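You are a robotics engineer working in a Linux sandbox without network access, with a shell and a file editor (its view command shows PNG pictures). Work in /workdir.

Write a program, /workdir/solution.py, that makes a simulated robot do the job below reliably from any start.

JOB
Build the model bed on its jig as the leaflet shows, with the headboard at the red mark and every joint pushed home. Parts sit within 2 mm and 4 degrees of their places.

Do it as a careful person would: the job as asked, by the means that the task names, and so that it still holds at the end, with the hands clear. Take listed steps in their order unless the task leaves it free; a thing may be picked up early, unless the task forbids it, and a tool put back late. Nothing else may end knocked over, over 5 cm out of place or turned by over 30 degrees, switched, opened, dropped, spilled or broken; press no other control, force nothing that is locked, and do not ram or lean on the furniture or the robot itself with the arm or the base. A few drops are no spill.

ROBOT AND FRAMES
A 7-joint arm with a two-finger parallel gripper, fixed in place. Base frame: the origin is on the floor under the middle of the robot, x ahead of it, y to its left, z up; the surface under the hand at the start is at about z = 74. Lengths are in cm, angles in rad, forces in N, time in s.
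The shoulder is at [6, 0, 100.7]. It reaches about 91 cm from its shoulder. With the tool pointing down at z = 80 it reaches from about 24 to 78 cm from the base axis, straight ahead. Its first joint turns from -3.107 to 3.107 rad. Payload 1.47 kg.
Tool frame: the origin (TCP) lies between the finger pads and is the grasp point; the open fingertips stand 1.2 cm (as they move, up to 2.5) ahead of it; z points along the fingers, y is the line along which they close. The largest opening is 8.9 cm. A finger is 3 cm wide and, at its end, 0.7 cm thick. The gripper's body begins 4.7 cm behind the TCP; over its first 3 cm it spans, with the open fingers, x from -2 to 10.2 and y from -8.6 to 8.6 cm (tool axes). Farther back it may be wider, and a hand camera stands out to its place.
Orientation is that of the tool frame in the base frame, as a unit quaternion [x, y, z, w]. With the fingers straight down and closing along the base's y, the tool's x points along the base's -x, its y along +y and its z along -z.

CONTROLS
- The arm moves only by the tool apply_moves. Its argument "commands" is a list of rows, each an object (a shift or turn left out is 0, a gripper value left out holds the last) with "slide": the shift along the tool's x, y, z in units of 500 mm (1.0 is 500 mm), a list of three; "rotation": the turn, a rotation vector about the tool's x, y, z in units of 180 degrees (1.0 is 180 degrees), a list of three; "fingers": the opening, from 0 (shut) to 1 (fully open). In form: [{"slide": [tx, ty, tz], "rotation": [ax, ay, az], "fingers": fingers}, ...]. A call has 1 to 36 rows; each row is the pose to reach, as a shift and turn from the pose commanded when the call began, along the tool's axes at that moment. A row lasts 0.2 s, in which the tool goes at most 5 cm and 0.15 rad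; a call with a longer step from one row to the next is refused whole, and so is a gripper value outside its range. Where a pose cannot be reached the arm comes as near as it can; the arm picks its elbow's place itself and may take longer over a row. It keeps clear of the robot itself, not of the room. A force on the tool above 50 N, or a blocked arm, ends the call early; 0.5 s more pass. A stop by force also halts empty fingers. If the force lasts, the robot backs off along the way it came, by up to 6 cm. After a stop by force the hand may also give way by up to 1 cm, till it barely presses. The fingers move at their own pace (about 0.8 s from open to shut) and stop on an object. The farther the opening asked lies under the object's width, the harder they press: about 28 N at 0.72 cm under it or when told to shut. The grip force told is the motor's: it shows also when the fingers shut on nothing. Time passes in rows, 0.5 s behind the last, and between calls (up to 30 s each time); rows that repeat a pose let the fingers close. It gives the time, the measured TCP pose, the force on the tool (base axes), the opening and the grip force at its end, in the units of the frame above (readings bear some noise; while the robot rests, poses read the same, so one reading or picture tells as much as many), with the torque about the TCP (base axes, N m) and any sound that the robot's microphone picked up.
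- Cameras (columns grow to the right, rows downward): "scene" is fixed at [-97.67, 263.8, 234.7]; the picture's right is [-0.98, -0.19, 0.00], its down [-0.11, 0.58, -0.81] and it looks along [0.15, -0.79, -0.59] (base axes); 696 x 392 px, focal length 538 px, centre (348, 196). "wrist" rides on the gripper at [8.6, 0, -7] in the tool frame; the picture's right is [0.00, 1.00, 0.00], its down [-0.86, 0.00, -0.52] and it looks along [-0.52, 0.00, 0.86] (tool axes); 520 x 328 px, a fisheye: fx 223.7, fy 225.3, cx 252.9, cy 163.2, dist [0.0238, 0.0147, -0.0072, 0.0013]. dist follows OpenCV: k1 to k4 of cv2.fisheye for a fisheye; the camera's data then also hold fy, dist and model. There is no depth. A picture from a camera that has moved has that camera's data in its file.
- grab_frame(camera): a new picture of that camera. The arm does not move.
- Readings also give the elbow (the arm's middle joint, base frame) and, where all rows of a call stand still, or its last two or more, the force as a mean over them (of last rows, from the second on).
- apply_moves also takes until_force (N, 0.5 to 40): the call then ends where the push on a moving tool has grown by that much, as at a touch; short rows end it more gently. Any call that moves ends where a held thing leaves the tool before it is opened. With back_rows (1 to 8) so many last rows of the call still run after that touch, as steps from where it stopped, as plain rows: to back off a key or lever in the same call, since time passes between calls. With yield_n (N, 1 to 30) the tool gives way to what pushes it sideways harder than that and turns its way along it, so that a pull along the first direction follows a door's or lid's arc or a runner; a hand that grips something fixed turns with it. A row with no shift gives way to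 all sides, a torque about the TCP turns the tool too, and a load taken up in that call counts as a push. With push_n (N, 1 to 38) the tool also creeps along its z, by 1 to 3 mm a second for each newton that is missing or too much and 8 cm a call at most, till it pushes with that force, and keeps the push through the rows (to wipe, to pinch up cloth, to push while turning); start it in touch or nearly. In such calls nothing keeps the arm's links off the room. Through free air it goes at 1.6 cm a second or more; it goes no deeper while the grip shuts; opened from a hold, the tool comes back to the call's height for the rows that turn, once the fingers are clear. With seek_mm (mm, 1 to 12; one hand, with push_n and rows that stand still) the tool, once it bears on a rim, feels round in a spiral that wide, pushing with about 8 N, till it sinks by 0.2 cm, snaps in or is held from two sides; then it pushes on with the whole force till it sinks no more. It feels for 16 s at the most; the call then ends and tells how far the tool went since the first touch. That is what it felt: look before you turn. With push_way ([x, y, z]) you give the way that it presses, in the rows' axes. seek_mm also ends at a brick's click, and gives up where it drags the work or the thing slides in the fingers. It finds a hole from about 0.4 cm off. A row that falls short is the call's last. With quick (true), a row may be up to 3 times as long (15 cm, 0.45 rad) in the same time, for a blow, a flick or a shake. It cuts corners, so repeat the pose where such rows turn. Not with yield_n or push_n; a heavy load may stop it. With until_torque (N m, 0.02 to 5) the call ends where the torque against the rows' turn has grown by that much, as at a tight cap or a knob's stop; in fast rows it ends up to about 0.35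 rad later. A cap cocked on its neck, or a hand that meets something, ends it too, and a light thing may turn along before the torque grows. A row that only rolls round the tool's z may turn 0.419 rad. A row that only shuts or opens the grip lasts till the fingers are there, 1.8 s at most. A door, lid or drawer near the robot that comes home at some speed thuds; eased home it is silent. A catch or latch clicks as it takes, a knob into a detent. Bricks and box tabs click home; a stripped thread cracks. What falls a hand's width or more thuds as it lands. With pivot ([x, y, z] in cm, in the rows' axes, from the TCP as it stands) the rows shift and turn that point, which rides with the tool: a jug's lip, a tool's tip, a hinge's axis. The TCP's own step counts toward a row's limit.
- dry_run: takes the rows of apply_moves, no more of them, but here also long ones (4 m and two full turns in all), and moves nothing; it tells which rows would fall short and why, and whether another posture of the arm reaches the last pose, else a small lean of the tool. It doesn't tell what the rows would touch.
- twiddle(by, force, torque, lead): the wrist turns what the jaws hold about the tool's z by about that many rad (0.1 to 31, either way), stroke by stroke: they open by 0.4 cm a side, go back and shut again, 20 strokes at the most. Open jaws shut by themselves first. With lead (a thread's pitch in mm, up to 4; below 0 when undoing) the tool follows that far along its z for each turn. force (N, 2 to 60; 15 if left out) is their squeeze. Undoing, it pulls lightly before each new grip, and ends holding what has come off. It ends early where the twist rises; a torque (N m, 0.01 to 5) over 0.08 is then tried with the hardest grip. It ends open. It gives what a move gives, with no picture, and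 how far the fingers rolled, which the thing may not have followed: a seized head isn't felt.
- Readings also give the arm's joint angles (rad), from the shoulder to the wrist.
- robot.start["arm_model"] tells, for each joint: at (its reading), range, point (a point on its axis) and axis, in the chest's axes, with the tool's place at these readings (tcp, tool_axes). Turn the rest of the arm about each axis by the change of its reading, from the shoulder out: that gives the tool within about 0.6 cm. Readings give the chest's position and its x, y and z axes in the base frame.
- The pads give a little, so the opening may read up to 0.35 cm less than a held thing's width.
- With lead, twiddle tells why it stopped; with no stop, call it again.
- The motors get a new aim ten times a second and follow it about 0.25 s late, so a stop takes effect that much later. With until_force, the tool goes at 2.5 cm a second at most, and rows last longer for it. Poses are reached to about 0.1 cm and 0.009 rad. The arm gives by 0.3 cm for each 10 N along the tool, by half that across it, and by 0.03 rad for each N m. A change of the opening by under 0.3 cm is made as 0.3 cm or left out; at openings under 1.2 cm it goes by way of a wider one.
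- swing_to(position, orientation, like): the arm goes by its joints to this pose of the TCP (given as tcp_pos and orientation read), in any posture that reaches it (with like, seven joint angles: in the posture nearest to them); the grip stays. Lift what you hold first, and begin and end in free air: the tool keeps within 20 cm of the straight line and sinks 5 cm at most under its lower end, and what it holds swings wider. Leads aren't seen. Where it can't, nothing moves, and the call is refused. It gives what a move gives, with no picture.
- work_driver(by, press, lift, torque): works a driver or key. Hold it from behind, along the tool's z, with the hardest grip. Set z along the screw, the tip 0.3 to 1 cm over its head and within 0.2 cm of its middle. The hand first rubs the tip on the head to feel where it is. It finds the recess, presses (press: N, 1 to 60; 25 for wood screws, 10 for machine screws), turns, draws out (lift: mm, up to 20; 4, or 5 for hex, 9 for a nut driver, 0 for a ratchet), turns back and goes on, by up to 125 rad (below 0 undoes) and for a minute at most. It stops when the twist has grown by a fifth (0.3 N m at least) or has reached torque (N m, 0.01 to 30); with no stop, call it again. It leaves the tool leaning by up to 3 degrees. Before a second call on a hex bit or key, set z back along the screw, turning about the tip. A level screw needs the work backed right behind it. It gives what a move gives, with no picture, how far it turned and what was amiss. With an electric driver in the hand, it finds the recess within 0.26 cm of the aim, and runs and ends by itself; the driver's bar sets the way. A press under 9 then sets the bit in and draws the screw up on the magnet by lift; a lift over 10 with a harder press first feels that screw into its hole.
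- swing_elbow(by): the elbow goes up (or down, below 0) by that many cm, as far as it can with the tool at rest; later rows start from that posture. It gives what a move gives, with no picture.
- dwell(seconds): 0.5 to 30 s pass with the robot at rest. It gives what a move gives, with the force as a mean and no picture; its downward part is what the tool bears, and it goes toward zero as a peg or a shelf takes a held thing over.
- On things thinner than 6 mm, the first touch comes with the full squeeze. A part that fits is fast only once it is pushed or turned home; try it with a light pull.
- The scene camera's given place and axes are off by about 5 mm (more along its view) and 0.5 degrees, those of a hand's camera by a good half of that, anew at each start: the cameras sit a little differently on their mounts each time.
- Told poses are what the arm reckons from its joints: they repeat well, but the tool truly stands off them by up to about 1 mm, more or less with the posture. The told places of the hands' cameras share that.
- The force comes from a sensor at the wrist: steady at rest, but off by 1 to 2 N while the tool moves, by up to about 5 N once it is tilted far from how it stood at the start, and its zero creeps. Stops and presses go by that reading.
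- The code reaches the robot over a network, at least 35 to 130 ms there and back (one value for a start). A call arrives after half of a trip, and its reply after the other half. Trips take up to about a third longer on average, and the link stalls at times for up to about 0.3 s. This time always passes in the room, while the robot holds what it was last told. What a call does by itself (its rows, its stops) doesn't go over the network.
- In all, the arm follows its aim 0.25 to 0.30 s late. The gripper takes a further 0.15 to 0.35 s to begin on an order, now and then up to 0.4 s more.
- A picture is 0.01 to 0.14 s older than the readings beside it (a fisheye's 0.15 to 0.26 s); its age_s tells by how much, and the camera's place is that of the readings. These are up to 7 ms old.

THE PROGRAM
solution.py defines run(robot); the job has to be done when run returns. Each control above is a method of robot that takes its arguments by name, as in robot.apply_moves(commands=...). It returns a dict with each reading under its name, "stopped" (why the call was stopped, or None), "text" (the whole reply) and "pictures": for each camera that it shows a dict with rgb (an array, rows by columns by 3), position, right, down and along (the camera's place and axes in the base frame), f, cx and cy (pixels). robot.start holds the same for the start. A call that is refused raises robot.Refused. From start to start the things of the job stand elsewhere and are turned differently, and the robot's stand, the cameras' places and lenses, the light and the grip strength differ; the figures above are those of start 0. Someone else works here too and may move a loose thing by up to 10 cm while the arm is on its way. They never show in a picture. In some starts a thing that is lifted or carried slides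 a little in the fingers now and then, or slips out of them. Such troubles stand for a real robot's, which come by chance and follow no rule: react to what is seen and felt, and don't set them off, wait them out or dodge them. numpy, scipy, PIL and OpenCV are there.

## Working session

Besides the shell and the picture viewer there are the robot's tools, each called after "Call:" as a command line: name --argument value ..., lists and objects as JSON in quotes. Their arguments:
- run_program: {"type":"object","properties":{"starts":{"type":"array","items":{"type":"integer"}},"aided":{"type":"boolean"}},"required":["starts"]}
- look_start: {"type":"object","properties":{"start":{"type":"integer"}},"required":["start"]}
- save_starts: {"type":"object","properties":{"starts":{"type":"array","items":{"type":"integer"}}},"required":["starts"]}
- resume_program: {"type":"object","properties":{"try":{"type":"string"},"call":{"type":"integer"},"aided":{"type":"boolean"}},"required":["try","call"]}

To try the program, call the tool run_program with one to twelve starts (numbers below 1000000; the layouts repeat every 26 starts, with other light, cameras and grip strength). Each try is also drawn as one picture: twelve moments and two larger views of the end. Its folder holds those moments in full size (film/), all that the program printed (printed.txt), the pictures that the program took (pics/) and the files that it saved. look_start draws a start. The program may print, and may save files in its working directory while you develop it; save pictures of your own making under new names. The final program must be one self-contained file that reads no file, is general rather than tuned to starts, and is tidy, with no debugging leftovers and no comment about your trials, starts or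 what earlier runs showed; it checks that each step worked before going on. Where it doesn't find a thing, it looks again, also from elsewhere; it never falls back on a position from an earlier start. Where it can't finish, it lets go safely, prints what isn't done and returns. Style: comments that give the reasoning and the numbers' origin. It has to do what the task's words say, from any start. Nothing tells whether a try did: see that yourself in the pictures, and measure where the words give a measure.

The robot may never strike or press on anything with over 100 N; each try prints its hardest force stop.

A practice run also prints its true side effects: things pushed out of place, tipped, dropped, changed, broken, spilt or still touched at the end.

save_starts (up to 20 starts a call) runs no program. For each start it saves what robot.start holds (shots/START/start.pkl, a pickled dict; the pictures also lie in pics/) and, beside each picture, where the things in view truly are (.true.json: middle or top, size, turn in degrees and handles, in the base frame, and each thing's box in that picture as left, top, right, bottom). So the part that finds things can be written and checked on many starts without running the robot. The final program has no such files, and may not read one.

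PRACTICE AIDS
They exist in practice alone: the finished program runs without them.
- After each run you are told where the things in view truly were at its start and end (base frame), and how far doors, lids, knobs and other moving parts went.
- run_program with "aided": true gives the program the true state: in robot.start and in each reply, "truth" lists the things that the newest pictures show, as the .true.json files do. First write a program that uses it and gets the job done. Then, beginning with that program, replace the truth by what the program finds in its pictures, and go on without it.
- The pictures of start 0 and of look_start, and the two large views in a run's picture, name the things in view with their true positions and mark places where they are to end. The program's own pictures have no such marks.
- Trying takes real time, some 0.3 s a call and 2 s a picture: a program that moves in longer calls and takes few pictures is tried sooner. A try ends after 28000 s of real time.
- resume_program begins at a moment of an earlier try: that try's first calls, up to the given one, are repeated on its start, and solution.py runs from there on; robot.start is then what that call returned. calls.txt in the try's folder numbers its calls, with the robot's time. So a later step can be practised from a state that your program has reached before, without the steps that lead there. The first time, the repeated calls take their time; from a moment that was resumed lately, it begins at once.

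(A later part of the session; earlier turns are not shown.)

Call:
run_program --starts '[0,2,4,6,8,10]' --aided true

```text
start 0: the program ran to its end; ended at 717 s after 344 calls; force stops 0; side effects: none; picture: runs/024_start0/film.png
truly, at the start (base frame, cm): model leg middle [47.2, 35.2, 76.8], turned -20.0 degrees; model leg middle [47.3, 44.5, 76.8], turned -52.0 degrees; model leg middle [41.8, -12.8, 76.8], turned 90.0 degrees; model leg middle [47.2, -8.5, 76.8], turned 21.0 degrees; long side rail middle [42.2, 16.6, 75.3], turned 86.0 degrees; long side rail middle [47.2, 17.1, 75.3], turned -91.0 degrees; foot rail middle [67.6, 0.5, 75.3], turned -174.0 degrees; notched head rail middle [63.5, 36.5, 75.3], turned 177.0 degrees; centre beam middle [57.3, -3.9, 74.7], turned -1.0 degrees; model slat middle [69.8, -7.7, 74.5], turned 4.0 degrees; model slat middle [65.6, -13.5, 74.5], turned -9.0 degrees; model slat middle [66.0, -18.5, 74.5], turned 1.0 degrees; model slat middle [68.6, -22.7, 74.5], turned -6.0 degrees; model slat middle [64.3, 59.9, 74.5], turned 1.0 degrees; forked post middle [41.8, 55.9, 75.0], turned -7.0 degrees; forked post middle [52.8, -19.9, 75.0], turned -1.0 degrees
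truly, at the end (base frame, cm): model leg middle [55.3, 6.0, 77.8], turned -90.0 degrees; model leg middle [72.3, 6.0, 77.8], turned -90.0 degrees; model leg middle [72.2, 29.0, 77.8], turned 90.0 degrees; model leg middle [55.3, 29.0, 77.8], turned 0.0 degrees; long side rail middle [55.3, 17.5, 79.3], turned -90.0 degrees; long side rail middle [72.3, 17.5, 79.3], turned 90.0 degrees; foot rail middle [63.8, 6.0, 79.3], turned 0.0 degrees; notched head rail middle [63.9, 29.5, 81.2], turned 180.0 degrees; centre beam middle [57.3, -3.9, 74.7], turned -1.0 degrees; model slat middle [69.8, -7.7, 74.5], turned 4.0 degrees; model slat middle [65.6, -13.5, 74.5], turned -9.0 degrees; model slat middle [66.0, -18.5, 74.5], turned 1.0 degrees; model slat middle [68.6, -22.7, 74.5], turned -6.0 degrees; model slat middle [64.3, 59.9, 74.5], turned 1.0 degrees; forked post middle [41.8, 55.9, 75.0], turned -7.0 degrees; forked post middle [52.8, -19.9, 75.0], turned -1.0 degrees
Stopped: head rail was given up
Not done: head rail, centre beam, slat 1, slat 2, slat 3, slat 4, slat 5, right post, left post, plank 1, plank 2, plank 3, cap

start 2: the program ran to its end; ended at 3261 s after 1023 calls; force stops 0; side effects: bed side1 on the floor; picture: runs/024_start2/film.png
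truly, at the start (base frame, cm): model leg middle [44.2, 35.5, 76.8], turned -72.0 degrees; model leg middle [40.6, 42.5, 76.8], turned -61.0 degrees; model leg middle [42.6, -19.9, 76.8], turned -158.0 degrees; model leg middle [47.2, -8.7, 76.8], turned 154.0 degrees; long side rail middle [41.2, 9.7, 75.3], turned -97.0 degrees; long side rail middle [48.8, 21.8, 75.3], turned 91.0 degrees; foot rail middle [62.8, -6.6, 75.3], turned -3.0 degrees; notched head rail middle [65.3, 31.4, 75.3], turned -179.0 degrees; centre beam middle [65.3, -10.6, 74.7], turned 3.0 degrees; model slat middle [67.0, -14.5, 74.5], turned -1.0 degrees; model slat middle [73.4, -20.2, 74.5], turned -5.0 degrees; model slat middle [66.3, -25.3, 74.5], turned -1.0 degrees; model slat middle [67.5, -29.9, 74.5], turned 6.0 degrees; model slat middle [70.1, 55.9, 74.5], turned 2.0 degrees; forked post middle [48.6, 46.6, 75.0], turned 14.0 degrees; forked post middle [50.3, -20.0, 75.0], turned -18.0 degrees
truly, at the end (base frame, cm): model leg middle [72.3, 24.0, 77.8], turned -90.0 degrees; model leg middle [72.3, 1.1, 77.8], turned -90.0 degrees; model leg middle [55.3, 1.0, 77.8], turned -90.0 degrees; model leg middle [55.3, 24.0, 77.8], turned 0.0 degrees; long side rail middle [44.5, 38.0, 0.6], turned -26.0 degrees; long side rail middle [72.3, 12.6, 79.3], turned 90.0 degrees; foot rail middle [62.7, -8.2, 74.6], turned -2.0 degrees; notched head rail middle [65.3, 31.4, 75.3], turned -179.0 degrees; centre beam middle [65.3, -10.7, 74.7], turned 2.0 degrees; model slat middle [67.0, -14.5, 74.5], turned -1.0 degrees; model slat middle [70.1, 55.9, 74.5], turned 2.0 degrees; forked post middle [48.6, 46.6, 75.0], turned 14.0 degrees; forked post middle [50.3, -20.0, 75.0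], turned -18.0 degrees; cherry plank middle [64.3, 35.4, 75.2], turned 175.0 degrees; dark plank middle [66.9, 39.7, 75.2], turned 0.0 degrees; cherry plank middle [65.2, 44.5, 75.2], turned 8.0 degrees
Stopped: left side rail was given up
Not done: left side rail, foot rail, head rail, centre beam, slat 1, slat 2, slat 3, slat 4, slat 5, right post, left post, plank 1, plank 2, plank 3, cap

start 4: the program ran to its end; ended at 1041 s after 588 calls; force stops 0; side effects: none; picture: runs/024_start4/film.png
truly, at the start (base frame, cm): model leg middle [37.3, 47.9, 76.8], turned 174.0 degrees; model leg middle [37.3, 41.9, 76.8], turned 162.0 degrees; model leg middle [32.6, 0.5, 76.8], turned -154.0 degrees; model leg middle [46.7, -14.5, 76.8], turned -161.0 degrees; long side rail middle [35.6, 22.4, 75.3], turned 83.0 degrees; long side rail middle [41.2, 23.5, 75.3], turned 87.0 degrees; foot rail middle [52.1, 2.9, 75.3], turned 0.0 degrees; notched head rail middle [55.8, 41.0, 75.3], turned 171.0 degrees; centre beam middle [51.0, -0.6, 74.7], turned 2.0 degrees; model slat middle [52.7, -5.5, 74.5], turned -2.0 degrees; model slat middle [63.6, -13.8, 74.5], turned -13.0 degrees; model slat middle [57.9, -22.4, 74.5], turned -1.0 degrees; model slat middle [54.6, -19.1, 74.5], turned 0.0 degrees; model slat middle [57.4, 66.5, 74.5], turned -6.0 degrees; forked post middle [37.8, 60.8, 75.0], turned -6.0 degrees; forked post middle [34.9, -11.5, 75.0], turned 7.0 degrees
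truly, at the end (base frame, cm): model leg middle [62.3, 34.1, 77.8], turned 90.0 degrees; model leg middle [45.3, 34.0, 77.8], turned -180.0 degrees; model leg middle [62.3, 11.0, 77.8], turned -180.0 degrees; model leg middle [45.3, 11.0, 77.8], turned 180.0 degrees; long side rail middle [62.3, 22.6, 79.3], turned 90.0 degrees; long side rail middle [45.3, 22.5, 79.3], turned -90.0 degrees; foot rail middle [53.8, 11.0, 79.3], turned 0.0 degrees; notched head rail middle [53.9, 34.0, 79.3], turned -180.0 degrees; centre beam middle [53.9, 22.6, 79.3], turned 90.0 degrees; model slat middle [53.9, 18.7, 80.5], turned 0.0 degrees; model slat middle [53.9, 15.0, 80.5], turned 0.0 degrees; model slat middle [53.8, 22.6, 80.5], turned 0.0 degrees; model slat middle [53.8, 26.4, 80.5], turned 0.0 degrees; model slat middle [53.9, 30.2, 80.5], turned 0.0 degrees; forked post middle [48.4, 34.1, 83.8], turned -90.0 degrees; forked post middle [59.4, 34.1, 83.8], turned 90.0 degrees
The bed is built.

start 6: the program ran to its end; ended at 3395 s after 1010 calls; force stops 0; side effects: bed leg4 is still touched; picture: runs/024_start6/film.png
truly, at the start (base frame, cm): model leg middle [38.4, 44.6, 76.8], turned 7.0 degrees; model leg middle [32.5, 51.6, 76.8], turned -131.0 degrees; model leg middle [41.9, -2.4, 76.8], turned 167.0 degrees; model leg middle [33.3, -0.4, 76.8], turned -148.0 degrees; long side rail middle [31.2, 24.8, 75.3], turned -86.0 degrees; long side rail middle [38.1, 22.1, 75.3], turned -85.0 degrees; foot rail middle [55.4, 3.6, 75.3], turned 4.0 degrees; notched head rail middle [56.0, 41.1, 75.3], turned 172.0 degrees; centre beam middle [58.1, -1.6, 74.7], turned 1.0 degrees; model slat middle [55.0, -5.8, 74.5], turned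 -7.0 degrees; model slat middle [55.6, -10.6, 74.5], turned 179.0 degrees; model slat middle [35.1, -17.0, 74.5], turned -89.0 degrees; model slat middle [74.5, -14.1, 74.5], turned 42.0 degrees; model slat middle [58.9, 66.4, 74.5], turned -4.0 degrees; forked post middle [37.7, 56.0, 75.0], turned 0.0 degrees; forked post middle [40.5, -16.6, 75.0], turned 5.0 degrees
truly, at the end (base frame, cm): model leg middle [45.3, 11.1, 77.8], turned -90.0 degrees; model leg middle [62.3, 11.0, 77.8], turned -180.0 degrees; model leg middle [62.3, 34.0, 77.8], turned -180.0 degrees; model leg middle [10.8, 6.0, 15.6], turned -57.0 degrees; long side rail middle [31.2, 24.8, 75.3], turned -86.0 degrees; long side rail middle [38.1, 22.1, 75.3], turned -85.0 degrees; foot rail middle [55.4, 3.6, 75.3], turned 4.0 degrees; notched head rail middle [56.0, 41.1, 75.3], turned 172.0 degrees; centre beam middle [58.1, -1.6, 74.7], turned 1.0 degrees; model slat middle [55.0, -5.8, 74.5], turned -7.0 degrees; model slat middle [55.6, -10.6, 74.5], turned 179.0 degrees; model slat middle [35.1, -17.0, 74.5], turned -89.0 degrees; model slat middle [74.5, -14.1, 74.5], turned 42.0 degrees; model slat middle [58.9, 66.4, 74.5], turned -4.0 degrees; forked post middle [37.7, 56.0, 75.0], turned 0.0 degrees; forked post middle [40.5, -16.6, 75.0], turned 5.0 degrees
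Stopped: left head leg was given up
Not done: left head leg, right side rail, left side rail, foot rail, head rail, centre beam, slat 1, slat 2, slat 3, slat 4, slat 5, right post, left post, plank 1, plank 2, plank 3, cap

start 8: the program ran to its end; ended at 3784 s after 1269 calls; force stops 0; side effects: bed post2 on the floor; picture: runs/024_start8/film.png
truly, at the start (base frame, cm): model leg middle [42.2, 45.9, 76.8], turned 141.0 degrees; model leg middle [43.2, 28.3, 76.8], turned 20.0 degrees; model leg middle [55.3, -38.0, 76.8], turned 151.0 degrees; model leg middle [54.8, -30.7, 76.8], turned -154.0 degrees; long side rail middle [41.2, -0.1, 75.3], turned 87.0 degrees; long side rail middle [49.2, 9.7, 75.3], turned -92.0 degrees; foot rail middle [66.9, -14.5, 75.3], turned 9.0 degrees; notched head rail middle [65.0, 20.5, 75.3], turned 178.0 degrees; centre beam middle [52.2, -21.0, 74.7], turned -2.0 degrees; model slat middle [61.6, -25.1, 74.5], turned -2.0 degrees; model slat middle [74.6, -30.6, 74.5], turned 180.0 degrees; model slat middle [69.3, -38.2, 74.5], turned -150.0 degrees; model slat middle [50.4, -43.8, 74.5], turned -6.0 degrees; model slat middle [69.8, 46.6, 74.5], turned 3.0 degrees; forked post middle [48.7, 39.5, 75.0], turned -2.0 degrees; forked post middle [45.6, -33.1, 75.0], turned 22.0 degrees
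truly, at the end (base frame, cm): model leg middle [72.3, -8.9, 77.8], turned 90.0 degrees; model leg middle [72.3, 14.1, 77.8], turned 0.0 degrees; model leg middle [55.3, 14.0, 77.8], turned 0.0 degrees; model leg middle [55.3, -9.0, 77.8], turned -90.0 degrees; long side rail middle [55.3, 2.6, 79.3], turned -90.0 degrees; long side rail middle [72.4, 2.6, 79.3], turned 90.0 degrees; foot rail middle [63.9, -9.0, 79.3], turned 0.0 degrees; notched head rail middle [63.9, 14.1, 79.3], turned -180.0 degrees; centre beam middle [63.9, 2.5, 79.3], turned 90.0 degrees; model slat middle [63.9, -5.1, 80.5], turned 0.0 degrees; model slat middle [63.9, 2.6, 80.5], turned 180.0 degrees; model slat middle [63.8, 6.4, 80.5], turned -180.0 degrees; model slat middle [63.9, -1.3, 80.5], turned 0.0 degrees; model slat middle [63.9, 10.2, 80.5], turned 180.0 degrees; forked post middle [69.3, 14.1, 83.8], turned -90.0 degrees; cherry plank middle [63.4, 24.7, 75.2], turned 5.0 degrees
Stopped: left post was given up
Not done: left post, plank 1, plank 2, plank 3, cap

start 10: the program ran to its end; ended at 1136 s after 593 calls; force stops 0; side effects: none; picture: runs/024_start10/film.png
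truly, at the start (base frame, cm): model leg middle [36.7, 44.6, 76.8], turned 121.0 degrees; model leg middle [32.9, 60.0, 76.8], turned -117.0 degrees; model leg middle [30.6, -6.1, 76.8], turned 98.0 degrees; model leg middle [30.5, -11.3, 76.8], turned -99.0 degrees; long side rail middle [33.1, 17.1, 75.3], turned 93.0 degrees; long side rail middle [40.0, 11.8, 75.3], turned -90.0 degrees; foot rail middle [61.2, -1.9, 75.3], turned -3.0 degrees; notched head rail middle [48.2, 36.0, 75.3], turned 179.0 degrees; centre beam middle [46.2, -6.2, 74.7], turned 0.0 degrees; model slat middle [57.4, -10.8, 74.5], turned -5.0 degrees; model slat middle [56.6, -15.5, 74.5], turned -2.0 degrees; model slat middle [55.4, -19.4, 74.5], turned 0.0 degrees; model slat middle [50.4, -27.7, 74.5], turned 42.0 degrees; model slat middle [54.8, 60.0, 74.5], turned 0.0 degrees; forked post middle [41.0, 56.4, 75.0], turned 3.0 degrees; forked post middle [37.5, -14.6, 75.0], turned 4.0 degrees
truly, at the end (base frame, cm): model leg middle [62.3, 6.0, 77.8], turned 90.0 degrees; model leg middle [45.3, 29.0, 77.8], turned -180.0 degrees; model leg middle [62.3, 29.0, 77.8], turned 90.0 degrees; model leg middle [45.3, 6.0, 77.8], turned -90.0 degrees; long side rail middle [62.3, 17.5, 79.3], turned 90.0 degrees; long side rail middle [45.3, 17.5, 79.3], turned -90.0 degrees; foot rail middle [53.9, 6.0, 79.3], turned 0.0 degrees; notched head rail middle [53.9, 29.0, 79.3], turned -180.0 degrees; centre beam middle [53.9, 17.5, 79.3], turned 90.0 degrees; model slat middle [53.8, 9.9, 80.5], turned 0.0 degrees; model slat middle [53.8, 13.7, 80.5], turned 0.0 degrees; model slat middle [53.9, 21.3, 80.5], turned 0.0 degrees; model slat middle [53.9, 17.5, 80.5], turned 0.0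 degrees; model slat middle [53.9, 25.1, 80.5], turned 0.0 degrees; forked post middle [48.4, 29.0, 83.8], turned -90.0 degrees; forked post middle [59.4, 29.0, 83.8], turned 90.0 degrees
The bed is built.
```

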